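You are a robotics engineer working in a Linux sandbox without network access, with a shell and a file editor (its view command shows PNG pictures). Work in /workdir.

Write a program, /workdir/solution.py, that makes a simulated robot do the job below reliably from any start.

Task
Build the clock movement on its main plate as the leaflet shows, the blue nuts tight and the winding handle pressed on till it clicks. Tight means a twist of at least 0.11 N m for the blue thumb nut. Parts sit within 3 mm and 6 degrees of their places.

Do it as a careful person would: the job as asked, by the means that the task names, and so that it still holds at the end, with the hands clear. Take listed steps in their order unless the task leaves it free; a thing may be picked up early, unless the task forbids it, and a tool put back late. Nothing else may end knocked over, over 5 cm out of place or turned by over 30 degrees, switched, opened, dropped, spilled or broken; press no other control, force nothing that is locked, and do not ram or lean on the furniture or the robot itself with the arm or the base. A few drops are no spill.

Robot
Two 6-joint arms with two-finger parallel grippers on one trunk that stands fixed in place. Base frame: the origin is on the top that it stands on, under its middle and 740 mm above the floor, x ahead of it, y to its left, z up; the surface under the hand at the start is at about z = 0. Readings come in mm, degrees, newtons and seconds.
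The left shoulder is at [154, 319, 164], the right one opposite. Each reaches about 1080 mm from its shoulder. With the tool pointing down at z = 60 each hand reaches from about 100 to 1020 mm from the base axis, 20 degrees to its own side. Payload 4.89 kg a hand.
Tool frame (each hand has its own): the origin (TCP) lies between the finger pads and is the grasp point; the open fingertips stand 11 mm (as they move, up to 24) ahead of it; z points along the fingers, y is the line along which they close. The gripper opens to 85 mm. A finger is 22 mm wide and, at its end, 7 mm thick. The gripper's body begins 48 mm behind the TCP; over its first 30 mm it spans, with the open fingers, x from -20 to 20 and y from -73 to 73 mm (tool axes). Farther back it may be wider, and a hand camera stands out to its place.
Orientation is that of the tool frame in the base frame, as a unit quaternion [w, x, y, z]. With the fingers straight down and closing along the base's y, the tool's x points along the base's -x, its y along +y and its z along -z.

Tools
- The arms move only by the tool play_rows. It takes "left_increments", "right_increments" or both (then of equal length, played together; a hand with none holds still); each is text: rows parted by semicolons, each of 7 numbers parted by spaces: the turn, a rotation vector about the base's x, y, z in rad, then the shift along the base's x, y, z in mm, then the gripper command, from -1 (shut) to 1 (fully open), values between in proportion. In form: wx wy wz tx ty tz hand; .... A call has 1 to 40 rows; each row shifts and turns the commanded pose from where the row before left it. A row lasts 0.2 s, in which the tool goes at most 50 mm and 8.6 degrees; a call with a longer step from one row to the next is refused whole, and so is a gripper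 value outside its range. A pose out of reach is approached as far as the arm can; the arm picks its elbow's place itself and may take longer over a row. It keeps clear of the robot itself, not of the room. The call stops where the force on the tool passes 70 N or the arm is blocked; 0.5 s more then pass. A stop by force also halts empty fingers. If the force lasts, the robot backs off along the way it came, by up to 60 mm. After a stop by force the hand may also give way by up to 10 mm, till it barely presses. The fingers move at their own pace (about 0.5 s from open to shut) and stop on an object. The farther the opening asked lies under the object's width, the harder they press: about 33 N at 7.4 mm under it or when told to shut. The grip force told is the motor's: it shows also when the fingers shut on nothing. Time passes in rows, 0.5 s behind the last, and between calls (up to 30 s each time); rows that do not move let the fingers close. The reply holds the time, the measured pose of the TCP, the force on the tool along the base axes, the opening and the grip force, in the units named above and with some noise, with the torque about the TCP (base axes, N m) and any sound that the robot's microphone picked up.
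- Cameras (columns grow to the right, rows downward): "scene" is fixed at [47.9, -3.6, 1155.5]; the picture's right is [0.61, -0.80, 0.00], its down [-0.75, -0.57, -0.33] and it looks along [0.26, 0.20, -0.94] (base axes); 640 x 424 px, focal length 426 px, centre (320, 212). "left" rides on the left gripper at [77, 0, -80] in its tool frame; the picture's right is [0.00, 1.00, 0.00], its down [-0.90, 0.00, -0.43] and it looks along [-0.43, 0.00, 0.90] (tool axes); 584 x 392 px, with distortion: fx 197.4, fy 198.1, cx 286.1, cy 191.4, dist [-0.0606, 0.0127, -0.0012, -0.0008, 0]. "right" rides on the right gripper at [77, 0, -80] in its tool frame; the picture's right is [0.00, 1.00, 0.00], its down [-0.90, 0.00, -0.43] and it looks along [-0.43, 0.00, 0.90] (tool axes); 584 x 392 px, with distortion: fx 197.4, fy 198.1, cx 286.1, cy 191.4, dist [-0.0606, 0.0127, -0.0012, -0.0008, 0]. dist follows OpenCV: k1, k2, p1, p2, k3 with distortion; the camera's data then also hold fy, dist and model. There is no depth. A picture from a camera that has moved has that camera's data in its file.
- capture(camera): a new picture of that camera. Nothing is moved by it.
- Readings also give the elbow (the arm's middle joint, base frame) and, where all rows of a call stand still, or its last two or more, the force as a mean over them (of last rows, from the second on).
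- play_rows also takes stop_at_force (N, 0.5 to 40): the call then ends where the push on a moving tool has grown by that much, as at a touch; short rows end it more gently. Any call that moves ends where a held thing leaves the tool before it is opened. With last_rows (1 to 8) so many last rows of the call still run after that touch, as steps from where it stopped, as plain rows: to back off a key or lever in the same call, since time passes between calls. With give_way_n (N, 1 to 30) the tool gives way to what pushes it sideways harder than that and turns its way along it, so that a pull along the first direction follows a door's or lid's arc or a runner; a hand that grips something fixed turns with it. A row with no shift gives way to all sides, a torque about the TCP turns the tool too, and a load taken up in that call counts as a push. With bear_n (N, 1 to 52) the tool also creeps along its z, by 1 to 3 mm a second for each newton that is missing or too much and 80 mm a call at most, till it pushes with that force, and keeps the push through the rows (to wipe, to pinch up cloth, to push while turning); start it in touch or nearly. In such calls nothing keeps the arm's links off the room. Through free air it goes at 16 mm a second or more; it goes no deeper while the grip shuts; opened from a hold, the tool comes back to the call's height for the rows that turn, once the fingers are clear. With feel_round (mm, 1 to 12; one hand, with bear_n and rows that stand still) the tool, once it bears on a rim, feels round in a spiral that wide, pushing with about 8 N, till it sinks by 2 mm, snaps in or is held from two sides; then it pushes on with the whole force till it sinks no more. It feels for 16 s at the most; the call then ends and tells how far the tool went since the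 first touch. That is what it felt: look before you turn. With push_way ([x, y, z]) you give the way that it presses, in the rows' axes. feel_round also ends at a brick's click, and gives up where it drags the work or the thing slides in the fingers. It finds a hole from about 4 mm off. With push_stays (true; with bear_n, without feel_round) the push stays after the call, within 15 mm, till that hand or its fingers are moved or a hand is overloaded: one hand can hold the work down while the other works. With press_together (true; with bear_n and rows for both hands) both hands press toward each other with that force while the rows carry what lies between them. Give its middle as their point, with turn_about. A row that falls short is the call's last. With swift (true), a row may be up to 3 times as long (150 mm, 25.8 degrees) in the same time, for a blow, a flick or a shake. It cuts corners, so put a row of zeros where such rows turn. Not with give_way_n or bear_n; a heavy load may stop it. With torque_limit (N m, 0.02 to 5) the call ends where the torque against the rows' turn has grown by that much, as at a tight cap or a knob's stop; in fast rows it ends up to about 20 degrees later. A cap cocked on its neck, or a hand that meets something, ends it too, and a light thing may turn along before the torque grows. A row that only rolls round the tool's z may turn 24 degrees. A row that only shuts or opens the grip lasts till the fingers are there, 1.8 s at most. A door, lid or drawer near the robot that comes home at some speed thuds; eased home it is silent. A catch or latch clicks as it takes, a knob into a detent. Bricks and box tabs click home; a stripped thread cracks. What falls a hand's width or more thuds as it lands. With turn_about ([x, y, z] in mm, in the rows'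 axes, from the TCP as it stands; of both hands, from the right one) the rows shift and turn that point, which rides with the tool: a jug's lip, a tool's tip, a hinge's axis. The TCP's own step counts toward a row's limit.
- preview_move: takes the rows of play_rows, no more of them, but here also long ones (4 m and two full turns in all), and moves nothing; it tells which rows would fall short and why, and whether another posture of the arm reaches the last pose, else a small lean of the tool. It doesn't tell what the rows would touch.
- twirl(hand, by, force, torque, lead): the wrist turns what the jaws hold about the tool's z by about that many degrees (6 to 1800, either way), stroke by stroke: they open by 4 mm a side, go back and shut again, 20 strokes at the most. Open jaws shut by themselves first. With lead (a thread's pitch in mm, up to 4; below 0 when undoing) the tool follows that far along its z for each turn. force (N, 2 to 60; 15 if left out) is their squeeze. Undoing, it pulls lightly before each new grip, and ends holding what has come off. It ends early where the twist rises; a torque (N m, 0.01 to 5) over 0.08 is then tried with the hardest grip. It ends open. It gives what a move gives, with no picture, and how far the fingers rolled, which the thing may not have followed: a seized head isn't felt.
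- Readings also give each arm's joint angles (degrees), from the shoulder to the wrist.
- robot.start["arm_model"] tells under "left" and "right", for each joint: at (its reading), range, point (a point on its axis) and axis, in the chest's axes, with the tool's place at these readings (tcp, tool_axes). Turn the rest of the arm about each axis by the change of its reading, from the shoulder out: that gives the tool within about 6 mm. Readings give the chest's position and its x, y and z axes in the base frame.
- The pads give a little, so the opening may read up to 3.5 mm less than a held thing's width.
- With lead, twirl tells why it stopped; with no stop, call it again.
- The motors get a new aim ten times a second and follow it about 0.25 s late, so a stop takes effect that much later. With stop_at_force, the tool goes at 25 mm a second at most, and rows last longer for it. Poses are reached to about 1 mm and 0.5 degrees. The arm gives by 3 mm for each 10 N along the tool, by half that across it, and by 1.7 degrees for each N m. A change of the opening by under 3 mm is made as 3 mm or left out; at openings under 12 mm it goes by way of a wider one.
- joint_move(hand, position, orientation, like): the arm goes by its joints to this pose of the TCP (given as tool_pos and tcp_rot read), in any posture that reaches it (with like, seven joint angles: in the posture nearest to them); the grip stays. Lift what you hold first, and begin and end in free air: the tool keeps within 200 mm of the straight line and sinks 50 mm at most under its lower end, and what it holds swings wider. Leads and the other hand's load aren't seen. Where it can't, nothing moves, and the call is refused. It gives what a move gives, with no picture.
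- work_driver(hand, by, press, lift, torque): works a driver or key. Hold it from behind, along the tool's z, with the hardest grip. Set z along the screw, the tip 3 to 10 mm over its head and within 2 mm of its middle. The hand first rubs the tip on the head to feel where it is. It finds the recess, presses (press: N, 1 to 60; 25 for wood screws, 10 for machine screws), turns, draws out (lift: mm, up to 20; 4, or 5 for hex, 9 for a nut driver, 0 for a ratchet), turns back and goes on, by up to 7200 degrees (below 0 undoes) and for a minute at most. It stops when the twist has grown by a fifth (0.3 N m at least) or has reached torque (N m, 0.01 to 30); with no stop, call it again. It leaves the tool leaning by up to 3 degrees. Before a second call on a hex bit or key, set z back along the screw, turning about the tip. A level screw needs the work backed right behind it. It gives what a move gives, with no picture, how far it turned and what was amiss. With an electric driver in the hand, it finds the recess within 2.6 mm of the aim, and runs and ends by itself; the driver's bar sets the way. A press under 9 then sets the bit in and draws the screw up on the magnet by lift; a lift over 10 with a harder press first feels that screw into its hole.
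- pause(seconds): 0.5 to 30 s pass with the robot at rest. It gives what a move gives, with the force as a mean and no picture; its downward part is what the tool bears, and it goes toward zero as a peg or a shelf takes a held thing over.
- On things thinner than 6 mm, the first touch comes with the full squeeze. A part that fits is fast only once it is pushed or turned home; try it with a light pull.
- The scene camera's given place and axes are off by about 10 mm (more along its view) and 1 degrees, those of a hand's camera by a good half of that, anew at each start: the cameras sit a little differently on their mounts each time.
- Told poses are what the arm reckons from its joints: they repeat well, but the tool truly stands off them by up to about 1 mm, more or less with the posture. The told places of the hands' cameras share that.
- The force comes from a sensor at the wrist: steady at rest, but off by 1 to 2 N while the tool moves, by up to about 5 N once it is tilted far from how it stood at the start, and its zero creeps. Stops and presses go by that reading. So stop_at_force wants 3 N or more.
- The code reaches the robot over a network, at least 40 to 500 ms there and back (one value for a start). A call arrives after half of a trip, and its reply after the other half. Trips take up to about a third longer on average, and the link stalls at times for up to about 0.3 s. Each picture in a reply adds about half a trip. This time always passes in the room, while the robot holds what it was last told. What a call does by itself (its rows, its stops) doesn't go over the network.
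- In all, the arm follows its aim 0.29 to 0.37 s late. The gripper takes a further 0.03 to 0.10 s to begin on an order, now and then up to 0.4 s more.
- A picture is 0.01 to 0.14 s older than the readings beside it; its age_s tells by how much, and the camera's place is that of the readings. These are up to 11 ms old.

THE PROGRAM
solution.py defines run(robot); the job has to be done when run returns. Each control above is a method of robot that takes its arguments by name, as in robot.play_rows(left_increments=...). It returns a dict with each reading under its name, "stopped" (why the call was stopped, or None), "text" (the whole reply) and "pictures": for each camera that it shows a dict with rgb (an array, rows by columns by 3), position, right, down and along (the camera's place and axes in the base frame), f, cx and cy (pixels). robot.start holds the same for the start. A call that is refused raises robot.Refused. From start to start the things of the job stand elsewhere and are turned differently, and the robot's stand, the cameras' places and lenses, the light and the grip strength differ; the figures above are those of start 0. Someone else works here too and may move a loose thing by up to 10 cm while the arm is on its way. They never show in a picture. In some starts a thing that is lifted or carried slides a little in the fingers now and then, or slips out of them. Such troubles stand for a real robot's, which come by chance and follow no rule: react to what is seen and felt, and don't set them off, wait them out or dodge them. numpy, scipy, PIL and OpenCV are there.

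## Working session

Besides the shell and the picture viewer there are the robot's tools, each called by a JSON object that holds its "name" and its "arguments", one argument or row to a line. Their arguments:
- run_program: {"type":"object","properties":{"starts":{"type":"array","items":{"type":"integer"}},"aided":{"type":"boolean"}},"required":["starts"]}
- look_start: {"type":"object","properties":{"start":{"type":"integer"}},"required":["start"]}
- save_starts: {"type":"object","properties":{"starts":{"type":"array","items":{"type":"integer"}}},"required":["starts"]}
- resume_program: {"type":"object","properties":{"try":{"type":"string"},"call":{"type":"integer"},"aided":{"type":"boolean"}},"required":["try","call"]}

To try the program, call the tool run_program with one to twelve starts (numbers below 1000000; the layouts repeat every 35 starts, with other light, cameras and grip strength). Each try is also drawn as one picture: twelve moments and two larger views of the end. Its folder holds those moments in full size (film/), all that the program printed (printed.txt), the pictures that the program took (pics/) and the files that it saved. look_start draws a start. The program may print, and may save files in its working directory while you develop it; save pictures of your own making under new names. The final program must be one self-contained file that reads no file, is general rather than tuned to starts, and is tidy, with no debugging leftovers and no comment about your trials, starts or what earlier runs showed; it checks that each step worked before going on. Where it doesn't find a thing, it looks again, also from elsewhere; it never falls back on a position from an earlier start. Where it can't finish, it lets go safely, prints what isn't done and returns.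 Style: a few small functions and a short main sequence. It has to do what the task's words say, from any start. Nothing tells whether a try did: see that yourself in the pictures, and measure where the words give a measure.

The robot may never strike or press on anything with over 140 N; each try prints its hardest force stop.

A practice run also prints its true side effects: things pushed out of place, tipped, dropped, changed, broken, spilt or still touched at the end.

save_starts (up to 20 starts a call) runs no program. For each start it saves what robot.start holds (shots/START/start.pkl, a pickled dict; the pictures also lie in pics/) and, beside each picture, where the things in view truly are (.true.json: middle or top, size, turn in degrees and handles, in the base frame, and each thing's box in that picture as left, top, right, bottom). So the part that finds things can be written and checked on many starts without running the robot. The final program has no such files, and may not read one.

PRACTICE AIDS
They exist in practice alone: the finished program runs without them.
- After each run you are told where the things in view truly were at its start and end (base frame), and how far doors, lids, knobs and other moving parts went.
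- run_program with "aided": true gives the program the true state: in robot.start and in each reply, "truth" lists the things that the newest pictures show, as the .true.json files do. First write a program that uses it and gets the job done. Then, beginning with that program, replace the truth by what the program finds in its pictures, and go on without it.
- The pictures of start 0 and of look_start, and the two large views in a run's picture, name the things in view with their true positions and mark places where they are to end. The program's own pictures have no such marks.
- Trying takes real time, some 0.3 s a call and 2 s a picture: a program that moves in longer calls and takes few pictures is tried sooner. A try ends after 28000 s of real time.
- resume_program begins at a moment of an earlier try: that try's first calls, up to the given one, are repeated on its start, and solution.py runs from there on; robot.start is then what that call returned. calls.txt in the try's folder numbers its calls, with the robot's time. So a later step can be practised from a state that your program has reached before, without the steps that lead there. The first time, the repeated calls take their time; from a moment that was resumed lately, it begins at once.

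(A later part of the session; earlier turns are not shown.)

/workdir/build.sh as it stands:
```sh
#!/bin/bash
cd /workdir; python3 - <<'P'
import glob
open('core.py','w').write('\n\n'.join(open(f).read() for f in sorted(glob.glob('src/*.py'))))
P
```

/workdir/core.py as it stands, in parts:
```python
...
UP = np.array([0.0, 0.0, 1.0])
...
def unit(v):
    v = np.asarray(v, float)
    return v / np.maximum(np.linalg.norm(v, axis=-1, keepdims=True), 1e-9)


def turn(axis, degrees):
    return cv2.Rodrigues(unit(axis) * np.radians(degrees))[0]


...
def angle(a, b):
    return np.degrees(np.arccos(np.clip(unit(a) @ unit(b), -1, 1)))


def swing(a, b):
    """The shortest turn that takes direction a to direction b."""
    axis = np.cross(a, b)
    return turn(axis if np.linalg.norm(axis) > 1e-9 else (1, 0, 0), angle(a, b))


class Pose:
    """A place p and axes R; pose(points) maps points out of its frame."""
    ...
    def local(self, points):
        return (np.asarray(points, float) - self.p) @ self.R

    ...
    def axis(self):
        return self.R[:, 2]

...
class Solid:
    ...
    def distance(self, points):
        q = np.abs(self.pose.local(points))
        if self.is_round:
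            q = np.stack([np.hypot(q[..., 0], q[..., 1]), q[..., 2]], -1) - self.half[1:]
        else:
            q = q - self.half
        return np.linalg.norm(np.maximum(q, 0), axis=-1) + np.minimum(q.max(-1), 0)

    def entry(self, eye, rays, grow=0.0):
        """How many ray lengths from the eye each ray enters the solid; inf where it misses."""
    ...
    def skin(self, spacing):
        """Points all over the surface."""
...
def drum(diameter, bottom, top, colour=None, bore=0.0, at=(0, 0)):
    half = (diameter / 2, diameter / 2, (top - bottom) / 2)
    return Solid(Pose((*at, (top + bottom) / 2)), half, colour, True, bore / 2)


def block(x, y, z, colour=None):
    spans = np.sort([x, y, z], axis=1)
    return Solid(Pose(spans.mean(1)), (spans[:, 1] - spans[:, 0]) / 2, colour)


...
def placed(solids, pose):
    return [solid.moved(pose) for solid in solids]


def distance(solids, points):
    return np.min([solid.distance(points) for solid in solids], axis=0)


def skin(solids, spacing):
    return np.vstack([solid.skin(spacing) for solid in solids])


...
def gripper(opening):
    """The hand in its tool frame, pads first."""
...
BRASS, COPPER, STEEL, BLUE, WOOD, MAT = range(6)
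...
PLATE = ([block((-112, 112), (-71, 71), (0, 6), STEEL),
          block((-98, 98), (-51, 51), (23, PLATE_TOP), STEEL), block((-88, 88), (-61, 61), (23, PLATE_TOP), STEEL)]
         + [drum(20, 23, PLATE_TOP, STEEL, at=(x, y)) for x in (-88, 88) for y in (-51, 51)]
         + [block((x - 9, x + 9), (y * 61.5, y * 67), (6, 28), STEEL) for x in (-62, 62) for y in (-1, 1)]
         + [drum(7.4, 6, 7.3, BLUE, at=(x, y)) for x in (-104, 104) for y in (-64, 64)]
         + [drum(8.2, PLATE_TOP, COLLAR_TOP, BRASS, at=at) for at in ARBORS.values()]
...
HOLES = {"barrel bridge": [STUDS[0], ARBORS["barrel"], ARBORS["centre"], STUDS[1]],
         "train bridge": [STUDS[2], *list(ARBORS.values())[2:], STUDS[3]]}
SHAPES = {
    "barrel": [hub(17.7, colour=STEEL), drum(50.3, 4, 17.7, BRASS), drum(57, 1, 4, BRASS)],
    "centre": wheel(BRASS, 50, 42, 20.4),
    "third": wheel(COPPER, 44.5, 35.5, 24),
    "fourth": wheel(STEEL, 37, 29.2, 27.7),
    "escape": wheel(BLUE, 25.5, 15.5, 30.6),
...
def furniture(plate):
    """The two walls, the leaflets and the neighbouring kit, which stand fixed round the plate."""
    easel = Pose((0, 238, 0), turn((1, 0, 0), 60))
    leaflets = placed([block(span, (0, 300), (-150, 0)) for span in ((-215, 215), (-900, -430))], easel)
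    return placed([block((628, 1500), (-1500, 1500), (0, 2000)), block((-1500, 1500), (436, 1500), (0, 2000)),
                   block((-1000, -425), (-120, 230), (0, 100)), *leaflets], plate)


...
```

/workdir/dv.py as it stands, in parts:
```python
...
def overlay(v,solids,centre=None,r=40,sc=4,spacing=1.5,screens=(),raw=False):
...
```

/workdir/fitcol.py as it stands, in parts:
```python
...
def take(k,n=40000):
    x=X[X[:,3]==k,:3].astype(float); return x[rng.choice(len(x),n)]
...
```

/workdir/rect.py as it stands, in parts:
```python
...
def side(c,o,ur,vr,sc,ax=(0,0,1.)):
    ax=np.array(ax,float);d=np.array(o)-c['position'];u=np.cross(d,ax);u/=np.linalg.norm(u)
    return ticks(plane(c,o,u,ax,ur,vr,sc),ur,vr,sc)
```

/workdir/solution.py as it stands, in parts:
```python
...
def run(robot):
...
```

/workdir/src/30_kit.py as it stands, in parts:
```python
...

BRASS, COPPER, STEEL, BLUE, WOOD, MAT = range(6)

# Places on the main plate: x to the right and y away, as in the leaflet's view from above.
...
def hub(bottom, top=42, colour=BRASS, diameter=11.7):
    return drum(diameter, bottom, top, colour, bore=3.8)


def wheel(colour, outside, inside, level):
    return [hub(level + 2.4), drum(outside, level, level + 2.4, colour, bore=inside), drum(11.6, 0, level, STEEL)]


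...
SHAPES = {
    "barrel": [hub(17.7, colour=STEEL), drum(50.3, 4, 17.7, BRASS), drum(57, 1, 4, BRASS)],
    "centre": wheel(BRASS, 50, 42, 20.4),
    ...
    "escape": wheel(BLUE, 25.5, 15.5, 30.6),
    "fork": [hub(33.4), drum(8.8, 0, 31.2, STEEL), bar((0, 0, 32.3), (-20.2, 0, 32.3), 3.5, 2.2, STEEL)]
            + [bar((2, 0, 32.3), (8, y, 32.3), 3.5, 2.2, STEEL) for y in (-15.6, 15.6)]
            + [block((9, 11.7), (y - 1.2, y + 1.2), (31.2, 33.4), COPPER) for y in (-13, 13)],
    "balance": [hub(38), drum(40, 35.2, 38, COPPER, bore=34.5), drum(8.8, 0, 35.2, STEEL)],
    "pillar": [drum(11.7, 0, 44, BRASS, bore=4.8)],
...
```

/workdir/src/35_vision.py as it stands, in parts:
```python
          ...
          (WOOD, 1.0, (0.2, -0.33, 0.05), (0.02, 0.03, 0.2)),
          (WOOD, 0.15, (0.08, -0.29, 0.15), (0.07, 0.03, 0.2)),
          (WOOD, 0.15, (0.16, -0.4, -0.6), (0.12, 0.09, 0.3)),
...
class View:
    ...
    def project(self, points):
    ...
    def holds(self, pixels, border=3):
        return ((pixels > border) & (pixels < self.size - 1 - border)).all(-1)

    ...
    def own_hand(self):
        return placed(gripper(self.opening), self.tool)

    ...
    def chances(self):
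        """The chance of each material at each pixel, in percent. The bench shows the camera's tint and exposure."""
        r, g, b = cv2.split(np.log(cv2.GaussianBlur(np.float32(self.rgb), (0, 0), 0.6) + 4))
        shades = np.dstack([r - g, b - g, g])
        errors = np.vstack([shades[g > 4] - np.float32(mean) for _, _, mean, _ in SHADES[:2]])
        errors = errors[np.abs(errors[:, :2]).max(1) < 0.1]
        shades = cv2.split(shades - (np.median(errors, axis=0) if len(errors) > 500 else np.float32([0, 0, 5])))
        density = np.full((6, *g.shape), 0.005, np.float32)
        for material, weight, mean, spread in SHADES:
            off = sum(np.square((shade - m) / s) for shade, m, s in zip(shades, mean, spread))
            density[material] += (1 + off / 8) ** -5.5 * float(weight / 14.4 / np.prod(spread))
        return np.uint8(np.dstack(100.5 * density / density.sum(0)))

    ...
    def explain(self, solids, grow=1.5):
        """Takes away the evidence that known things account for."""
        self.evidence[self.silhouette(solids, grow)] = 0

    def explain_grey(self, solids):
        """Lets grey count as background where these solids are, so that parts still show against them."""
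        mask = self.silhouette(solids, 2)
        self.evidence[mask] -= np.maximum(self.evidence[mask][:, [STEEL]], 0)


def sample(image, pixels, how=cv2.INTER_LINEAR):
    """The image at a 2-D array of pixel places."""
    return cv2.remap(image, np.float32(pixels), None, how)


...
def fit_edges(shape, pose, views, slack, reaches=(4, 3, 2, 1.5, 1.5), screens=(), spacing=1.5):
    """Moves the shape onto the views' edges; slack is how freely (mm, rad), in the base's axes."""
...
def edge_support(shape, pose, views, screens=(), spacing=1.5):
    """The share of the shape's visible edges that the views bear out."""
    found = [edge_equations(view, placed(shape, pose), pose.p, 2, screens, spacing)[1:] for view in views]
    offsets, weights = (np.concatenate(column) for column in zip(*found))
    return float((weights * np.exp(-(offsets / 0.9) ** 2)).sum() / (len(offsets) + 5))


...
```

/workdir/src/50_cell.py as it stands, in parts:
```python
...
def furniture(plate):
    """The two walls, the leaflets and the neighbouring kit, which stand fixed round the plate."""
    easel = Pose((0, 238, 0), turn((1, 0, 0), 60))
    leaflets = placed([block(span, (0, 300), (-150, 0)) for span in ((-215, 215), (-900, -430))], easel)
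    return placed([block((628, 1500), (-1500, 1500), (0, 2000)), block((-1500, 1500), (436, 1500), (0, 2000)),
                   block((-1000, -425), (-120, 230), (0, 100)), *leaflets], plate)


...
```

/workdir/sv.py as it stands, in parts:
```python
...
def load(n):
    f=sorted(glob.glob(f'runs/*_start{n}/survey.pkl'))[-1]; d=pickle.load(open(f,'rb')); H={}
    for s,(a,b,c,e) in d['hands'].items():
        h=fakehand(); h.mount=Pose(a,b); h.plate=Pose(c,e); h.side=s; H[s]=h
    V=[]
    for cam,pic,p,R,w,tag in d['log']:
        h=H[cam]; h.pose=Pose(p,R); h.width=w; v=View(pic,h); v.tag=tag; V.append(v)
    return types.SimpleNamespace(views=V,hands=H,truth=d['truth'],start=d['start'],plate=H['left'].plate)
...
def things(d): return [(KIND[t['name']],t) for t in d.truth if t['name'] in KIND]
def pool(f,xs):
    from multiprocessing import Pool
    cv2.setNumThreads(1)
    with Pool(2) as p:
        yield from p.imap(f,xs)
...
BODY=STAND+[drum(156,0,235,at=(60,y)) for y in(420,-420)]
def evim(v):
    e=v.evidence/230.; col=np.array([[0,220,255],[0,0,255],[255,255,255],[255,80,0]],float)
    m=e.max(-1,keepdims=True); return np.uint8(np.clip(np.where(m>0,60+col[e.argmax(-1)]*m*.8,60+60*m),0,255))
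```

View /workdir/v/m.png

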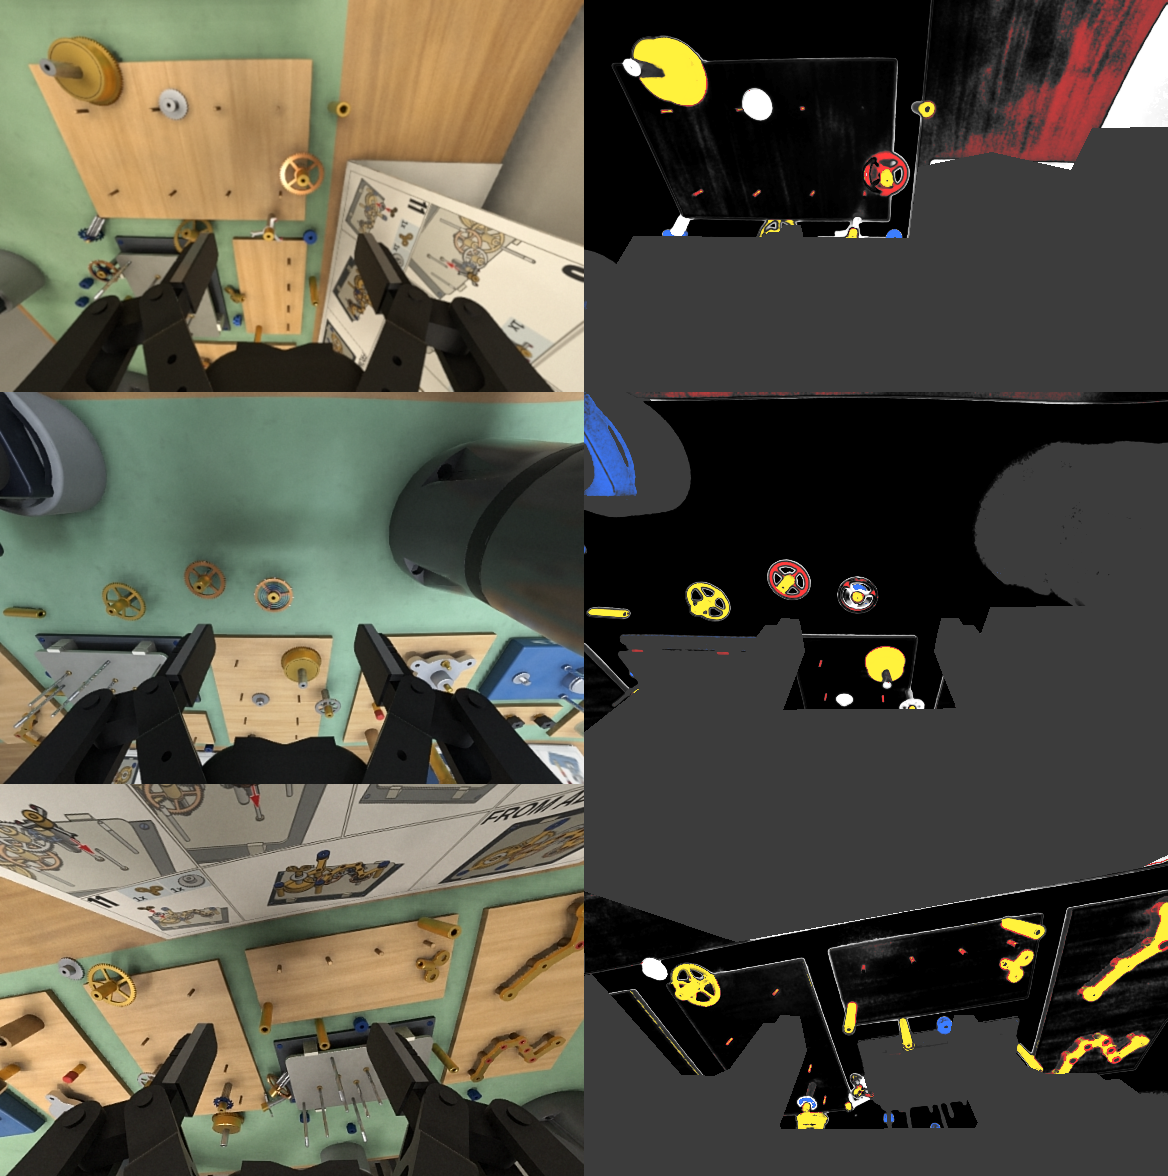

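```bash
cd /workdir; python3 - <<'E'
s=open('/workdir/src/35_vision.py').read()
s=s.replace('''          (WOOD, 0.15, (0.08''','''          (WOOD, 0.3, (0.28, -0.45, -0.3), (0.03, 0.045, 0.25)),
          (WOOD, 0.15, (0.08''')
s=s.replace('''        return np.uint8(np.dstack(100.5''','''        wood, mat = (cv2.blur(share, (41, 41)) for share in density[WOOD:] / density.sum(0))
        density[WOOD] *= np.clip(2.5 * wood / (wood + mat + 1e-3), 0.3, 1) ** 3
        return np.uint8(np.dstack(100.5''')
s=s.replace("placed(gripper(self.opening), self.tool)","placed(gripper(self.opening)[:-2], self.tool)")
open('/workdir/src/35_vision.py','w').write(s)
E
cat > src/37_search.py <<'E'
# ---------------------------------------------------------------- finding the parts

TILE, SLIDE, FAR = 24, 10, 220.0


def sphere(count):
    """Directions spread evenly, from the top down."""
    z, a = 1 - (2 * np.arange(count) + 1) / count, 2.39996 * np.arange(count)
    return np.c_[np.sqrt(1 - z * z) * np.cos(a), np.sqrt(1 - z * z) * np.sin(a), z]


class Kind:
    """A kind of part: its shape, the ways it may lie, and small pictures of it from any side."""

    def __init__(self, name):
        self.name, self.shape = name, SHAPES[name]
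        self.skin = skin(self.shape, 2.5)
        self.is_flat, self.is_round = name in HOLES, name not in (*HOLES, "fork", "handle")
        self.middle = (self.skin.min(0) + self.skin.max(0)) / 2
        self.radius = np.linalg.norm(self.skin - self.middle, axis=1).max()
        self.step = 2 * self.radius / TILE
        self.colours = sorted({solid.colour for solid in self.shape})
        most = 0 if self.is_flat else {"pillar": 95, "nut": 180, "ratchet": 180}.get(name, 130)
        axes = [UP] + [axis for axis in sphere(130 if self.is_round else 80) if 12 < angle(axis, UP) < most]
        spins = [0] if self.is_round else range(0, 180 if name == "handle" else 360, 8 if self.is_flat else 30)
        self.ways = np.array([swing(UP, axis) @ turn(UP, spin) for axis in axes for spin in spins])
        self.heights = -((self.skin - self.middle) @ self.ways[:, 2].T).min(0)

    @functools.cache
    def tile(self, key):
        """How much of each cell each colour covers, with the part's z and x axes along these in the camera's axes."""
        z = unit(key[:3])
        x = unit(np.cross(np.cross(z, key[3:] or (0.3, 0.91, 0.1)), z))
        axes = np.c_[x, np.cross(z, x), z]
        u, v = np.meshgrid(*[(np.arange(2 * TILE) - TILE + 0.5) * self.step / 2] * 2)
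        colours = paint(self.shape, self.middle - FAR * axes[2], np.dstack([u, v, 0 * u + FAR]) @ axes)
        return np.uint8([(colours == colour).reshape(TILE, 2, TILE, 2).sum((1, 3)) for colour in self.colours]).ravel()

    def tiles(self, camera, ways):
        seen = camera.T @ ways
        keys = seen[..., 2] if self.is_round else np.c_[seen[..., 2], seen[..., 0]]
        keys = np.round(keys * (7 if self.is_round or self.is_flat else 3)).astype(int)
        return np.float32([self.tile(tuple(key)) for key in keys.tolist()]) / 4


KINDS = {name: Kind(name) for name in SHAPES}


def paint(solids, eye, rays):
    """The colour that each ray meets first; -1 for none."""
    depths = np.array([solid.entry(eye, rays) for solid in solids])
    return np.where(depths.min(0) < np.inf, np.array([solid.colour for solid in solids])[depths.argmin(0)], -1)


def window(view, centre, count, step):
    """A camera turned to the centre, a square of points that faces it there, and the evidence at these."""
    camera = Pose(view.pose.p, swing(view.pose.axis, centre - view.pose.p) @ view.pose.R)
    u, v = np.meshgrid(*[(np.arange(count) - count / 2 + 0.5) * step] * 2)
    points = centre + np.dstack([u, v]) @ camera.R[:, :2].T
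    return camera, points, sample(view.evidence, view.project(points)) / np.float32(100)


def best_views(views, point, screens, count=6):
    """The nearest views in which nothing hides the point."""
    def shows(view):
        return (view.pose.local(point)[2] > 30 and view.holds(view.project(point), 12)
                and all(solid.entry(view.pose.p, point - view.pose.p, 1) > 1 for solid in (*view.own_hand, *screens)))
    return list(itertools.islice(filter(shows, sorted(views, key=lambda v: np.linalg.norm(v.pose.p - point))), count))


def guesses(kind, place, floors, views):
    """Poses near the place in which the kind's colours agree with the views, each with its score, best first."""
    shifts = np.array(list(itertools.product(range(-6, 7), range(-6, 7)))) * kind.step
    middles = np.array([(*(place[:2] + shift), floor) for shift in shifts for floor in floors], np.float32)
    middles = middles + np.float32(kind.heights[:, None, None] * UP)
    centre, total = np.r_[place[:2], np.mean(floors) + kind.heights.mean()], 0
    for view in views:
        camera, _, evidence = window(view, centre, 2 * (TILE + 2 * SLIDE), kind.step / 2)
        evidence = cv2.resize(evidence, None, fx=0.5, fy=0.5, interpolation=cv2.INTER_AREA)[..., kind.colours]
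        cuts = np.lib.stride_tricks.sliding_window_view(evidence, (TILE, TILE), (0, 1))
        scores = kind.tiles(camera.R, kind.ways) @ cuts.reshape((2 * SLIDE + 1) ** 2, -1).T
        seen = np.float32(middles - camera.p) @ np.float32(camera.R)
        cells = seen[..., :2] / seen[..., 2:] * np.linalg.norm(centre - camera.p) / kind.step
        cells = np.clip(cells + SLIDE + 0.5, 0, 2 * SLIDE).astype(int)
        total = total + np.take_along_axis(scores, cells[..., 1] * (2 * SLIDE + 1) + cells[..., 0], 1)
    scores, spots = total.max(1) * kind.step ** 2 / len(views), total.argmax(1)
    for i in np.argsort(-scores):
        yield scores[i], Pose(middles[i, spots[i]] - kind.ways[i] @ kind.middle, kind.ways[i])


class Part:
    """A part of the kit where it is believed to be."""

    def __init__(self, kind, pose):
        self.kind, self.pose = kind, pose
        self.score = self.purity = self.support = 0.0

    @property
    def solids(self):
        return placed(self.kind.shape, self.pose)

    @property
    def middle(self):
        return self.pose(self.kind.middle)

    @property
    def bottom(self):
        return self.pose(self.kind.skin)[:, 2].min()

    def judge(self, views, screens):
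        """Notes the evidence that the part accounts for, in all and per area, and how well its edges agree."""
        kind, solids, score, area = self.kind, self.solids, 0.0, 1e-6
        for view in views:
            camera, points, evidence = window(view, self.middle, 64, kind.radius / 30)
            colours = paint(solids, camera.p, points - camera.p)
            found = np.take_along_axis(evidence, colours[..., None], 2)[colours >= 0]
            score, area = score + found.sum(), area + len(found)
        self.score, self.purity = score * (kind.radius / 30) ** 2 / len(views), score / area
        self.support = edge_support(kind.shape, self.pose, views, screens)
        return self

    @property
    def merit(self):
        return self.score * self.support

    def fit(self, views, screens, reaches=(4, 3, 2, 1.5, 1.5)):
        """Lays the part on the views' edges, and stands it upright where it nearly is."""
        kind = self.kind
        shape, pose = placed(kind.shape, Pose(-kind.middle)), Pose(self.middle, self.pose.R)
        pose = fit_edges(shape, pose, views, (6, 6, 4, 0.25, 0.25, 0.25), reaches, screens)
        if pose.tilt < (1.5 if kind.is_flat else 110 / kind.radius):
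            pose = Pose(pose.p, swing(pose.axis, UP) @ pose.R)
            pose = fit_edges(shape, pose, views, (3, 3, 3, 1e-5, 1e-5, 0.2), (2, 1.5), screens)
        self.pose = pose @ Pose(-kind.middle)
        return self.judge(views, screens)


def identify(kinds, place, floors, views, screens, tries=5):
    """Parts of these kinds that the views may show near the place, the likeliest first."""
    trials = []
    for kind in kinds:
        own = []
        for score, pose in guesses(kind, place, (*floors, 18) if kind.is_flat else floors, views):
            sides = pose.R[:, 2:] if kind.is_round else pose.R
            if all((sides * other.R[:, -sides.shape[1]:]).sum(0).min() < 0.85 for _, _, other in own):
                own.append((score * 0.85 ** len(own) * (1.25 if pose.tilt < 1 else 1), kind, pose))
            if len(own) == tries:
                break
        trials += own
    trials.sort(key=lambda trial: -trial[0])
    parts = [Part(kind, pose).fit(views, screens) for score, kind, pose in trials[:tries] if score > 30]
    return sorted(parts, key=lambda part: -part.merit)


def hot_spots(views, grid):
    """Places over the grid of floor points where the views agree on something unexplained, strongest first."""
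    total, count = np.zeros((2, 4, *grid.shape[:2]), np.float32)
    for view in views:
        strongest = np.float32(view.evidence.max(-1))
        heat, known = (cv2.GaussianBlur(image, (0, 0), 2.5)
                       for image in (np.maximum(strongest, 0) / 230, np.float32(strongest != 0)))
        for level, height in enumerate((6, 16, 27, 38)):
            points = grid + height * UP
            pixels, weight = view.project(points), np.exp(-np.sum((points - view.pose.p) ** 2, -1) / 300 ** 2)
            total[level] += weight * sample(heat, pixels)
            count[level] += weight * sample(known, pixels)
    heat = total / (count + 0.25)
    top = heat.max(0)
    rows, columns = np.nonzero((top == ndimage.maximum_filter(top, 7)) & (top > 0.2))
    spots = grid[rows, columns] + np.take((6, 16, 27, 38), heat.argmax(0)[rows, columns])[:, None] * UP
    return list(spots[np.argsort(-top[rows, columns])])
E
./build.sh; cat > det.py <<'E'
from sv import *
import time,sys,collections
def prep(d):
    V=[v for v in d.views if v.tag in('cal','survey')]
    P=placed(PLATE,d.plate)
    for v in V:
        v.explain_grey([s for s in P if s.colour==STEEL]); v.explain([s for s in P if s.colour!=STEEL]+v.own_hand+furniture(d.plate)+BODY,2.5)
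    return V,P[1:3]+BODY
if __name__=='__main__':
    d=load(int(sys.argv[1])); t=time.time(); V,scr=prep(d); print(time.time()-t)
    x,y=np.meshgrid(np.arange(-420,360,3),np.arange(-310,290,3)); grid=d.plate(np.dstack([x,y,0*x])); grid[...,2]=0
    S=hot_spots(V,grid); print(len(S),time.time()-t)
    T=things(d)
    for s in S:
        W=best_views(V,s,scr)
        if len(W)<2: print(s.round(),'few'); continue
        t=time.time(); R=identify(KINDS.values(),s,(0,7),W,scr)
        k,tt=min(T,key=lambda a:np.linalg.norm(a[1]['centre'][:2]-s[:2])); dd=np.linalg.norm(tt['centre'][:2]-s[:2])
        print(s.round(),len(W),'%.1fs'%(time.time()-t),'[%s %d d%d]'%(k,tt['tilt'],dd) if dd<50 else '[]',' | '.join('%s t%d s%d p%.1f e%.2f'%(p.kind.name,p.pose.tilt,p.score,p.purity,p.support) for p in R[:2]))
E
export OMP_NUM_THREADS=1 OPENBLAS_NUM_THREADS=1; time python3 det.py 8
```

```text
1.9142508506774902
63 2.5751020908355713
[272. 273.  27.] 6 9.7s [barrel 0 d15] barrel t0 s3619 p1.6 e0.56 | barrel t27 s2781 p1.3 e0.31
[189. -60.  27.] 6 3.4s [pillar 0 d1] pillar t0 s491 p1.7 e0.58 | handle t45 s164 p0.6 e0.18
[ 240. -234.   16.] 6 3.6s [] pillar t85 s1010 p2.0 e0.35 | pillar t79 s952 p2.0 e0.34
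[275. 294.   6.] 6 2.8s [barrel 0 d9] barrel t0 s3619 p1.6 e0.56 | barrel t27 s2763 p1.3 e0.30
[ 387. -102.    6.] 6 2.0s [nut 90 d4] nut t11 s557 p2.0 e0.43 | nut t159 s550 p2.0 e0.40
[ 420. -120.   27.] 6 2.1s [pillar 0 d1] pillar t0 s706 p1.8 e0.67 | handle t32 s399 p1.1 e0.21
[ 399. -237.   16.] 6 2.2s [barrel bridge 0 d39] barrel bridge t6 s1257 p0.9 e0.39 | pillar t94 s638 p1.2 e0.33
[207. 102.  16.] 6 2.0s [escape 75 d2] escape t75 s1201 p2.0 e0.51 | escape t107 s786 p1.4 e0.35
[ 285. -243.   16.] 6 2.6s [train bridge 0 d39] train bridge t0 s3060 p1.4 e0.63 | pillar t83 s804 p1.6 e0.32
[351. 108.  27.] 6 1.4s [centre 46 d9] centre t45 s1298 p1.6 e0.46 | third t43 s576 p0.7 e0.35
[132. -15.   6.] 6 2.0s [] nut t0 s604 p2.1 e0.78 | nut t178 s595 p2.1 e0.64
[356. 255.  16.] 6 1.9s [ratchet 0 d0] ratchet t179 s1272 p2.1 e0.69 | ratchet t179 s1271 p2.1 e0.69
[ 426. -261.   16.] 6 2.0s [barrel bridge 0 d9] barrel bridge t1 s1813 p1.4 e0.66 | pillar t90 s685 p1.5 e0.32
[ 300. -264.   16.] 6 2.1s [train bridge 0 d35] train bridge t1 s2461 p1.2 e0.27 | pillar t93 s678 p1.4 e0.29
[485. 192.  38.] 6 2.0s [third 0 d2] third t0 s583 p0.7 e0.56 | balance t14 s332 p0.5 e0.33
[ 99. -69.   6.] 6 1.5s [nut 0 d1] nut t0 s621 p2.2 e0.74 | nut t177 s601 p2.1 e0.59
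[ 285. -324.   16.] 6 2.4s [train bridge 0 d48] train bridge t2 s2394 p1.2 e0.30 | pillar t86 s849 p1.7 e0.37
[504.  93.   6.] 6 1.5s [nut 19 d1] nut t18 s547 p2.0 e0.68 | nut t18 s546 p2.0 e0.67
[351.  87.   6.] 6 1.4s [centre 46 d11] centre t45 s1302 p1.6 e0.47 | pillar t46 s574 p1.1 e0.50
[ 267. -303.   16.] 6 2.5s [train bridge 0 d24] train bridge t0 s3552 p1.7 e0.62 | barrel bridge t3 s1099 p0.8 e0.28
[387. -39.   6.] 6 1.4s [handle 117 d5] handle t118 s1178 p1.9 e0.52 | handle t75 s989 p1.5 e0.40
[155. 324.  38.] 6 2.0s [fourth 0 d2] fourth t0 s463 p0.6 e0.57 | fourth t23 s439 p0.6 e0.40
[ 291. -285.   16.] 6 2.1s [train bridge 0 d24] train bridge t0 s3552 p1.7 e0.62 | barrel bridge t2 s1105 p0.8 e0.24
[518. 252.  27.] 6 1.4s [pillar 0 d0] pillar t0 s756 p1.8 e0.57 | pillar t36 s267 p0.7 e0.34
[ 453. -282.   16.] 6 1.5s [barrel bridge 0 d33] barrel bridge t0 s1521 p1.2 e0.64 | pillar t76 s423 p0.8 e0.36
[513.   3.   6.] 6 1.6s [pillar 0 d1] pillar t0 s247 p0.6 e0.63 | handle t23 s206 p0.5 e0.23
[ -3. -67.  38.] 5 1.5s [] barrel t99 s382 p0.2 e0.18 | escape t126 s345 p0.6 e0.16
[225.  51.  38.] 6 1.7s [balance 0 d1] balance t0 s507 p0.7 e0.57 | fourth t21 s224 p0.3 e0.37
[240.  54.   6.] 2 0.5s [balance 0 d15] fork t18 s55 p0.1 e0.40 | fork t25 s55 p0.1 e0.37
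[258.  72.   6.] 5 1.0s [balance 0 d39] 
[456. 126.  38.] 6 1.8s [fork 0 d9] fork t0 s382 p0.9 e0.58 | fork t0 s352 p0.8 e0.51
[330.  57.   6.] 4 1.0s [centre 46 d46] fork t109 s103 p0.2 e0.26 | pillar t53 s76 p0.3 e0.29
[-18. -64.  38.] 5 0.9s [] fourth t98 s658 p0.9 e0.15 | fourth t80 s672 p1.0 e0.13
[342.  63.  16.] 2 0.5s [centre 46 d36] fork t91 s176 p0.4 e0.31 | fork t88 s152 p0.3 e0.31
[ 270. -273.   38.] 6 1.8s [train bridge 0 d6] train bridge t0 s3552 p1.7 e0.62 | barrel bridge t7 s918 p0.7 e0.27
[348.  51.   6.] 4 0.9s [centre 46 d48] fork t85 s75 p0.2 e0.28 | fork t86 s65 p0.1 e0.29
[-18.  62.  38.] 3 0.6s [] barrel t83 s237 p0.1 e0.22 | fork t104 s243 p0.5 e0.19
[339. -66.  38.] 6 0.6s [] 
[438. 120.  38.] 6 1.5s [fork 0 d9] fork t0 s298 p0.6 e0.47 | fork t0 s208 p0.5 e0.38
[467. 180.  38.] 6 0.8s [third 0 d21] 
[-18. -91.  38.] 4 1.0s [] fork t109 s424 p0.9 e0.11 | fork t118 s399 p0.9 e0.11
[345. -27.  38.] 6 1.2s [handle 117 d42] fork t91 s55 p0.1 e0.24 | fork t73 s20 p0.0 e0.25
[-3. 80. 38.] 6 1.6s [] fork t115 s99 p0.2 e0.12 | fork t116 s68 p0.1 e0.13
[275. 237.  38.] 6 0.8s [barrel 0 d49] barrel t84 s523 p0.3 e0.19
[-15.  95.  38.] 6 1.3s [] fork t125 s226 p0.5 e0.17 | ratchet t108 s214 p0.5 e0.15
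[545. 195.   6.] 6 1.2s [] ratchet t103 s39 p0.1 e0.28 | ratchet t102 s39 p0.1 e0.23
[368. 375.  38.] 4 0.6s [] 
[120. -48.  38.] 6 0.6s [nut 0 d28] 
[360. -93.  38.] 6 0.6s [nut 90 d24] 
[-18. 128.  38.] 6 1.5s [] fork t109 s229 p0.5 e0.15 | fork t117 s219 p0.5 e0.11
[ -15. -184.   38.] 5 1.3s [] fork t127 s286 p0.6 e0.07 | fork t133 s217 p0.5 e0.09
[464. 159.  16.] 6 0.6s [third 0 d38] 
[471.  90.  38.] 6 0.6s [nut 19 d32] 
[486.  51.  38.] 6 0.7s [nut 19 d44] 
[474. -57.  16.] 6 0.7s [] 
[492.  66.  27.] 6 0.5s [nut 19 d28] 
[-19. 164.  38.] 6 1.3s [] ratchet t95 s156 p0.3 e0.15 | ratchet t82 s126 p0.3 e0.15
[347. 213.  38.] 6 0.6s [ratchet 0 d43] 
[527. 213.  38.] 6 0.5s [pillar 0 d40] 
[ 231. -102.    6.] 6 0.7s [] 
[527. 165.   6.] 6 0.8s [third 0 d47] 
[ 462. -144.    6.] 6 0.5s [pillar 0 d46] 
[ 474. -111.   16.] 6 0.5s [] 
real	1m39.104s
user	1m37.655s
sys	0m0.742s
```

```bash
cd /workdir
python3 - <<'E'
s=open('/workdir/src/37_search.py').read()
old=s[s.index("def identify("):s.index("def hot_spots(")]
new='''def distinct(kind, scored, count):
    """The first of the guesses that differ clearly in their turn, and the first upright one."""
    chosen, columns = [], slice(2 if kind.is_round else 0, 3)
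    for score, pose in scored:
        if len(chosen) < count and all((pose.R * other.R)[:, columns].sum(0).min() < 0.8 for _, other in chosen):
            chosen.append((score, pose))
        elif pose.axis[2] == 1 and all(other.axis[2] < 1 for _, other in chosen):
            chosen.insert(1, (score, pose))
    return chosen


def identify(kinds, place, floors, views, screens):
    """The part of one of these kinds that the views most likely show near the place, or None."""
    options = {kind: distinct(kind, guesses(kind, place, (*floors, 18) if kind.is_flat else floors, views),
                              14 if kind.name == "nut" else 6) for kind in kinds}
    firsts = sorted(((score, kind, pose) for kind in kinds for score, pose in options[kind][:2] if score > 90),
                    key=lambda trial: -trial[0])
    parts = [Part(kind, pose).fit(views, screens) for score, kind, pose in firsts[:4] if score > 0.5 * firsts[0][0]]
    best = max(parts, key=lambda part: part.merit, default=None)
    if best and best.support > 0.25 and not (best.is_upright and best.support > 0.52):
        parts += [Part(best.kind, pose).fit(views, screens) for _, pose in options[best.kind][1:]]
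    return max(parts, key=lambda part: part.merit, default=None)


'''
s=s.replace(old,new)
s=s.replace('''        return self.score * self.support
''','''        return self.score * self.support * (1.15 if self.is_upright else 1 if self.pose.tilt < 125 else 0.85)

    @property
    def is_upright(self):
        return self.pose.tilt < 1
''')
s+='''

def discover(wanted, views, grid, screens):
    """Those of the wanted kinds (a list with repeats) that the views show over the grid."""
    wanted, found = list(wanted), []
    for least in (0.48, 0.36):
        candidates = []
        for spot in hot_spots(views, grid)[:12 + 2 * len(wanted)] if wanted else ():
            sure = [solid for part, _ in candidates if part.support > 0.5 for solid in part.solids]
            near = best_views(views, spot, screens)
            if len(near) > 1 and not (sure and distance(sure, spot) < 12):
                part = identify(set(wanted), spot, (0, 7), near, screens)
                candidates += [(part, near)] if part else []
        for part, near in sorted(candidates, key=lambda item: -item[0].merit):
            part.judge(near, screens)
            if part.kind in wanted and part.support > least and part.purity > 0.4:
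                wanted.remove(part.kind)
                found.append(part)
                for view in views:
                    view.explain(part.solids)
    return found
'''
open('/workdir/src/37_search.py','w').write(s)
s=open('/workdir/src/50_cell.py').read()
s=s.replace('''block((-1000, -425), (-120, 230), (0, 100)), *leaflets], plate)''','''block((-1000, -425), (-120, 230), (0, 100)), block((-600, 600), (-900, -308), (-2, 0)),
                   *leaflets], plate)''').replace("The two walls, the leaflets and the neighbouring kit,","The two walls, the neighbouring kit, the bench's edge and the leaflets,")
open('/workdir/src/50_cell.py','w').write(s)
E
./build.sh; python3 - <<'E'
s=open('/workdir/det.py').read()
s=s[:s.index("if __name__")]+'''ALL=[KINDS[k] for k in SHAPES for _ in range(4 if k in('nut','pillar') else 1)]
def one(n):
    d=load(n); t=time.time(); V,scr=prep(d)
    x,y=np.meshgrid(np.arange(-420,360,3),np.arange(-305,290,3)); grid=d.plate(np.dstack([x,y,0*x])); grid[...,2]=0
    F=discover(ALL,V,grid,scr); out=[]
    miss=collections.Counter(k.name for k in ALL)-collections.Counter(p.kind.name for p in F)
    used=set()
    for k,tt in things(d):
        c=np.array(tt['centre']); P=[p for p in F if p.kind.name==k]
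        if not P: continue
        p=min(P,key=lambda p:np.linalg.norm(p.middle-c)); e=np.linalg.norm(p.middle-c); tl=p.pose.tilt if k!='pillar' else min(p.pose.tilt,180-p.pose.tilt); used.add(id(p))
        if e>(2.5 if p.kind.is_round else 7) or abs(tl-tt['tilt'])>6: out.append('%s@%d,%d e%.1f t%d/%d su%.2f'%(k,*c[:2],e,tl,tt['tilt'],p.support))
    ex=['%s t%d %.2f'%(p.kind.name,p.pose.tilt,p.support) for p in F if id(p) not in used and (not p.is_upright or p.support<.5)]
    pickle.dump([(p.kind.name,p.pose.p,p.pose.R,p.support,p.purity,p.score) for p in F],open(f'v/det{n}.pkl','wb'))
    return '%d %ds minsu %.2f minp %.1f MISS %s BAD %s X %s'%(n,time.time()-t,min(p.support for p in F),min(p.purity for p in F),dict(miss),out,ex)
if __name__=='__main__':
    for r in pool(one,[int(a) for a in sys.argv[1:]] or range(35)): print(r,flush=True)
'''
open('/workdir/det.py','w').write(s)
E
export OMP_NUM_THREADS=1 OPENBLAS_NUM_THREADS=1; time timeout 570 python3 det.py 0 1 2 3 4 5 6 7 8 9 10 11
```

```text
0 93s minsu 0.42 minp 0.8 MISS {'fork': 1} BAD ['pillar@521,-36 e7.1 t84/66 su0.42'] X ['nut t87 0.68']
1 82s minsu 0.51 minp 0.6 MISS {} BAD [] X ['handle t101 0.57']
2 59s minsu 0.43 minp 0.7 MISS {'escape': 1} BAD [] X ['handle t99 0.43']
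3 60s minsu 0.41 minp 0.8 MISS {'balance': 1} BAD ['nut@154,-30 e1.6 t10/0 su0.65'] X ['handle t90 0.41']
4 50s minsu 0.40 minp 0.7 MISS {'balance': 1} BAD ['fork@129,-275 e7.8 t0/0 su0.51'] X []
5 139s minsu 0.38 minp 0.7 MISS {'centre': 1, 'escape': 1, 'balance': 1} BAD [] X ['nut t86 0.50', 'handle t107 0.38']
6 40s minsu 0.50 minp 0.7 MISS {} BAD [] X ['handle t100 0.53', 'nut t87 0.59']
7 43s minsu 0.47 minp 0.6 MISS {'nut': 1} BAD ['nut@209,103 e79.5 t0/90 su0.61'] X ['handle t86 0.51']
8 46s minsu 0.47 minp 0.6 MISS {} BAD ['fork@447,123 e8.2 t0/0 su0.51'] X []
9 47s minsu 0.41 minp 0.6 MISS {} BAD [] X ['handle t101 0.54', 'nut t93 0.57']
10 75s minsu 0.36 minp 0.5 MISS {'balance': 1, 'handle': 1} BAD ['third@182,397 e2.5 t54/55 su0.59', 'fork@328,352 e131.4 t0/0 su0.36', 'pillar@320,174 e4.3 t13/0 su0.45', 'pillar@389,150 e5.9 t81/74 su0.38'] X ['nut t0 0.50']
11 42s minsu 0.36 minp 0.6 MISS {'escape': 1, 'fork': 1, 'pillar': 1} BAD ['pillar@225,-8 e78.3 t0/0 su0.66', 'pillar@295,193 e3.3 t0/0 su0.46'] X ['handle t78 0.41']
real	6m38.742s
user	12m41.326s
sys	0m5.676s
```

```bash
cd /workdir; cat > dbg.py <<'E'
from det import *
ims=[]
for a in sys.argv[1:]:
    n,x,y,*k=a.split(','); d=load(int(n)); V,scr=prep(d); c=np.array([float(x),float(y),18])
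    gx,gy=np.meshgrid(np.arange(-420,360,3),np.arange(-305,290,3)); grid=d.plate(np.dstack([gx,gy,0*gx])); grid[...,2]=0
    S=hot_spots(V,grid); near=[(i,s) for i,s in enumerate(S) if np.linalg.norm(s[:2]-c[:2])<28]
    print(a,len(S),[(i,s.round().tolist()) for i,s in near])
    if near: c=near[0][1]
    W=best_views(V,c,scr); p=identify([KINDS[q] for q in k] or list(KINDS.values()),c,(0,7),W,scr) if W else None
    if p: print('   ',p.kind.name,p.middle.round(),'t%d s%d p%.2f e%.2f'%(p.pose.tilt,p.score,p.purity,p.support))
    for v in (W+[None]*6)[:6]:
        if v is None: ims+=[np.zeros((122,122,3))]*2; continue
        r=int(36*197/v.pose.local(c)[2]); im=overlay(v,p.solids if p else [],c,r,3,2.5); e=v.rgb; v.rgb=evim(v)[:,:,::-1]; im2=overlay(v,[],c,r,2); v.rgb=e
        ims+=[cv2.resize(im,(170,170),interpolation=cv2.INTER_AREA),cv2.resize(im2,(170,170))[::2,::2]]
rows=[np.hstack([np.hstack([cv2.resize(np.uint8(ims[i+j]),(170,170)),cv2.copyMakeBorder(cv2.resize(np.uint8(ims[i+j+1]),(85,85)),0,85,0,0,0)]) for j in range(0,12,2)]) for i in range(0,len(ims),12)]
cv2.imwrite('v/m.png',np.vstack(rows))
E
export OMP_NUM_THREADS=1 OPENBLAS_NUM_THREADS=1; python3 dbg.py 0,479,290 2,529,433 3,446,187 4,529,-79 5,175,-116 7,209,103 0,521,-36
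```

```text
0,479,290 57 [(40, [480.0, 283.0, 38.0]), (44, [480.0, 301.0, 38.0])]
2,529,433 66 [(22, [530.0, 425.0, 27.0])]
    escape [528. 433.  20.] t0 s220 p0.38 e0.60
3,446,187 54 [(36, [449.0, 183.0, 38.0])]
4,529,-79 48 [(26, [530.0, -80.0, 38.0])]
    balance [528. -80.  19.] t0 s264 p0.40 e0.45
5,175,-116 55 [(1, [166.0, -119.0, 27.0]), (29, [190.0, -128.0, 27.0]), (32, [175.0, -98.0, 27.0])]
    centre [ 174. -116.   18.] t40 s1371 p1.52 e0.31
7,209,103 60 [(8, [209.0, 103.0, 6.0])]
    nut [207. 103.   4.] t0 s507 p1.85 e0.35
0,521,-36 57 [(26, [515.0, -35.0, 6.0]), (38, [524.0, -14.0, 38.0])]
    pillar [523. -34.   8.] t84 s370 p0.80 e0.42
```

View /workdir/v/m.png

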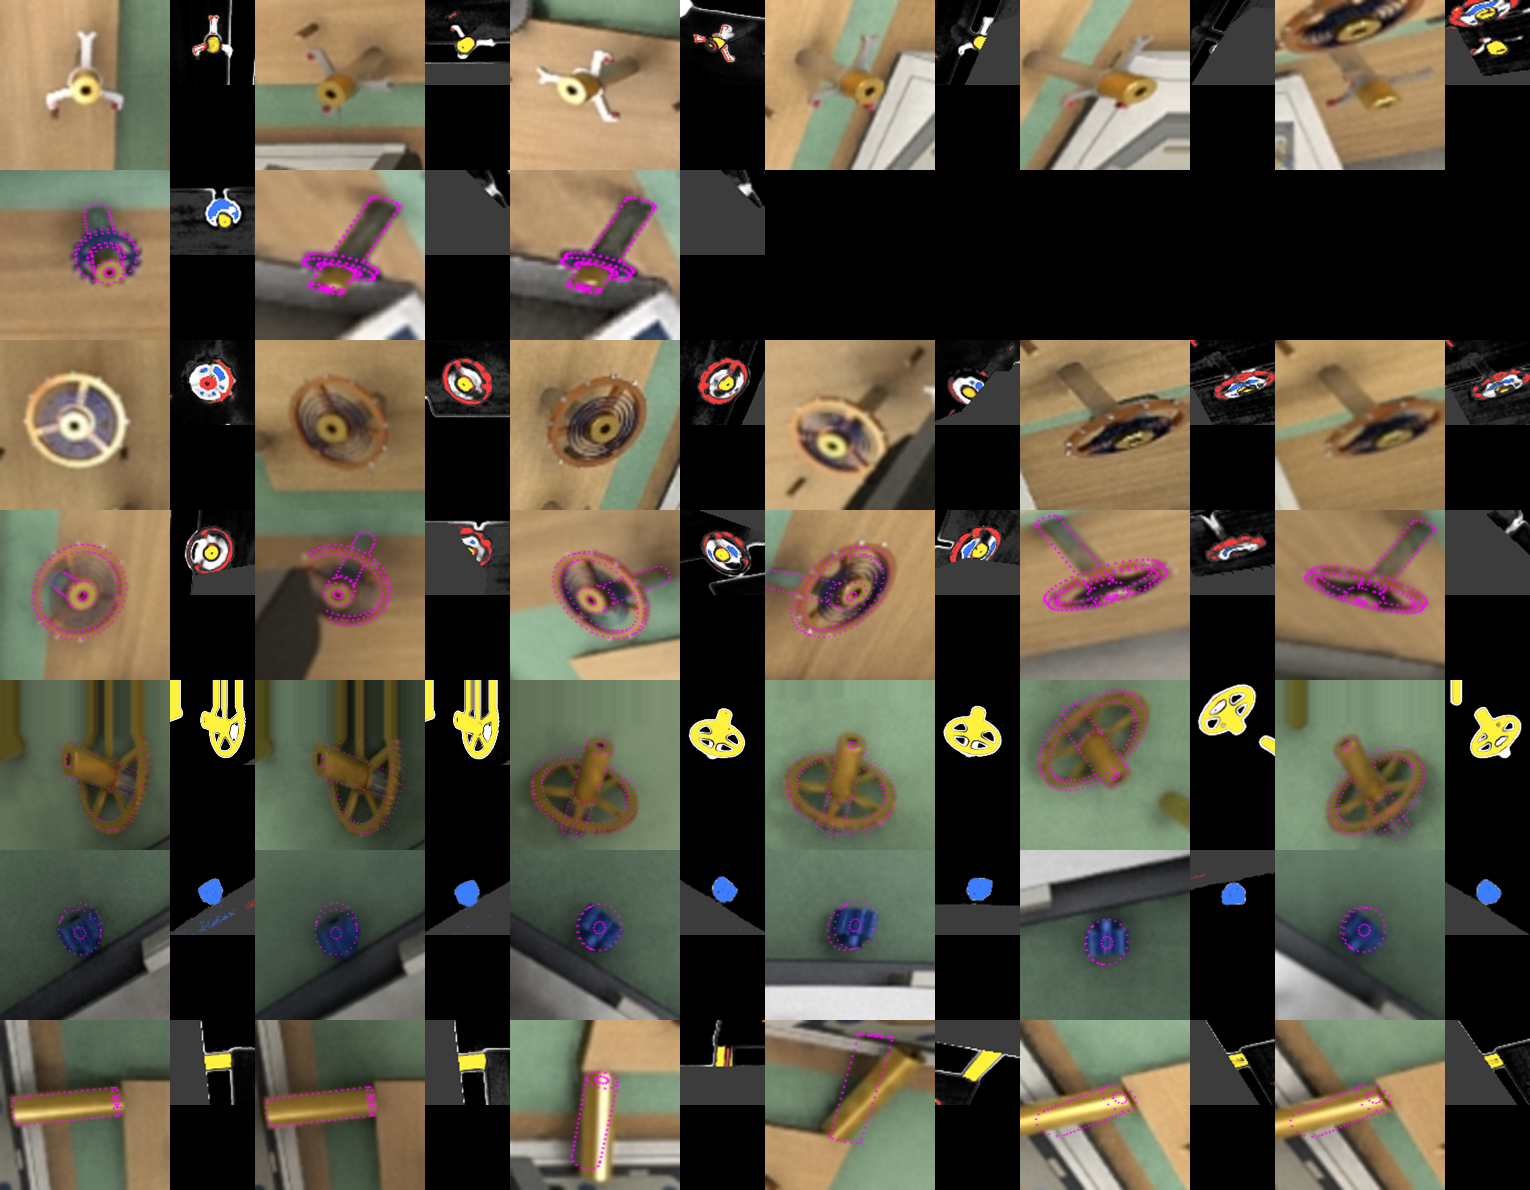

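```bash
cd /workdir; python3 - <<'E'
s=open('/workdir/src/30_kit.py').read()
s=s.replace("BRASS, COPPER, STEEL, BLUE, WOOD, MAT = range(6)","BRASS, COPPER, STEEL, BLUE, WOOD, MAT = range(6)\nMIRROR = -1  # polished shafts take on the colour of what is round them")
s=s.replace("drum(11.6, 0, level, STEEL)","drum(11.6, 0, level, MIRROR)").replace("drum(8.8, 0, 31.2, STEEL)","drum(8.8, 0, 31.2, MIRROR)")
s=s.replace("drum(8.8, 0, 35.2, STEEL)]","drum(8.8, 0, 35.2, MIRROR),\n                drum(30, 38, 38.4, STEEL, bore=13)]")
s=s.replace("hub(17.7, colour=STEEL)","hub(17.7, colour=MIRROR)")
open('/workdir/src/30_kit.py','w').write(s)
s=open('/workdir/src/37_search.py').read()
s=s.replace("sorted({solid.colour for solid in self.shape})","sorted({solid.colour for solid in self.shape} - {MIRROR})")
old=s[s.index("def best_views("):s.index("def guesses(")]
new='''def best_views(views, point, screens, count=6):
    """The nearest views, from different places, in which nothing hides the point."""
    chosen = []
    for view in sorted(views, key=lambda view: np.linalg.norm(view.pose.p - point)):
        eye = view.pose.p
        if (len(chosen) < count and view.pose.local(point)[2] > 30 and view.holds(view.project(point), 12)
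                and all(np.linalg.norm(eye - other.pose.p) > 25 for other in chosen)
                and all(solid.entry(eye, point - eye, 1) > 1 for solid in (*view.own_hand, *screens))):
            chosen.append(view)
    return chosen


'''
s=s.replace(old,new)
s=s.replace("area + len(found)","area + np.count_nonzero(found)").replace("0.0, 1e-6\n","0.0, 50\n")
s=s.replace('14 if kind.name == "nut"','30 if kind.name == "nut"').replace("if score > 90","if score > 40")
s=s.replace("    return max(parts, key=lambda part: part.merit, default=None)\n\n\ndef hot","        best = max(parts, key=lambda part: part.merit).fit(views, screens)\n    return best\n\n\ndef hot")
s=s.replace("part.purity > 0.4:","part.purity > 0.4 and part.score > 70:")
s=s.replace("[:12 + 2 * len(wanted)]","[:14 + 2 * len(wanted)]")
open('/workdir/src/37_search.py','w').write(s)
s=open('/workdir/src/50_cell.py').read()
s=s.replace("((-215, 215), (-900, -430))","((-240, 240), (-900, -420))")
open('/workdir/src/50_cell.py','w').write(s)
s=open('/workdir/det.py').read()
s=s.replace("v.explain_grey([s for s in P if s.colour==STEEL]); v.explain([s for s in P if s.colour!=STEEL]+v.own_hand+furniture(d.plate)+BODY,2.5)","v.explain_grey([s for s in P if s.colour==STEEL]+Fu[-2:]); v.explain([s for s in P if s.colour!=STEEL]+v.own_hand+Fu[:-2]+BODY,2.5)").replace("    for v in V:\n","    Fu=furniture(d.plate)\n    for v in V:\n")
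s=s.replace("np.arange(-305,290,3)","np.arange(-305,252,3)").replace("else 7)","else 9)")
open('/workdir/det.py','w').write(s)
s=open('/workdir/dbg.py').read().replace("np.arange(-305,290,3)","np.arange(-305,252,3)");open('/workdir/dbg.py','w').write(s)
E
./build.sh; export OMP_NUM_THREADS=1 OPENBLAS_NUM_THREADS=1; python3 - <<'E'
import cProfile,pstats,sys
sys.path.insert(0,'/workdir')
import det
cProfile.run('print(det.one(0))','/tmp/p');pstats.Stats('/tmp/p').sort_stats('cumtime').print_stats(28)
E
```

```text
0 86s minsu 0.46 minp 1.0 MISS {} BAD [] X ['nut t89 0.70']
Tue Dec 29 16:14:24 2026    /tmp/p

         28745545 function calls (28706442 primitive calls) in 86.344 seconds

   Ordered by: cumulative time
   List reduced from 408 to 28 due to restriction <28>

   ncalls  tottime  percall  cumtime  percall filename:lineno(function)
        1    0.000    0.000   86.344   86.344 {built-in method builtins.exec}
        1    0.001    0.001   86.344   86.344 <string>:1(<module>)
        1    0.001    0.001   86.343   86.343 /workdir/det.py:11(one)
        1    0.010    0.010   84.275   84.275 /workdir/core.py:697(discover)
       45    0.005    0.000   81.325    1.807 /workdir/core.py:664(identify)
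      441    0.084    0.000   58.728    0.133 /workdir/core.py:653(distinct)
    76008    6.742    0.000   58.363    0.001 /workdir/core.py:582(guesses)
     2496    1.196    0.000   47.959    0.019 /workdir/core.py:546(tiles)
    32035    1.040    0.000   46.673    0.001 /workdir/core.py:536(tile)
   345100   25.393    0.000   44.403    0.000 /workdir/core.py:103(entry)
    33162    0.480    0.000   38.715    0.001 /workdir/core.py:556(paint)
      173    0.006    0.000   22.580    0.131 /workdir/core.py:641(fit)
     6200    0.226    0.000   21.285    0.003 /workdir/core.py:406(edge_equations)
   865455   20.641    0.000   20.641    0.000 {method 'reduce' of 'numpy.ufunc' objects}
      195    0.023    0.000   17.868    0.092 /workdir/core.py:424(fit_edges)
     6200    1.161    0.000   17.196    0.003 /workdir/core.py:376(visible_edges)
   217964    0.104    0.000    9.832    0.000 {method 'max' of 'numpy.ndarray' objects}
   273823    0.112    0.000    8.972    0.000 {method 'min' of 'numpy.ndarray' objects}
    18040    1.771    0.000    6.209    0.000 /workdir/core.py:120(outline)
      202    0.061    0.000    5.615    0.028 /workdir/core.py:621(judge)
      202    0.010    0.000    3.986    0.020 /workdir/core.py:435(edge_support)
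    38820    1.873    0.000    3.201    0.000 /workdir/core.py:294(project)
     3623    0.376    0.000    2.631    0.001 /workdir/core.py:562(window)
```

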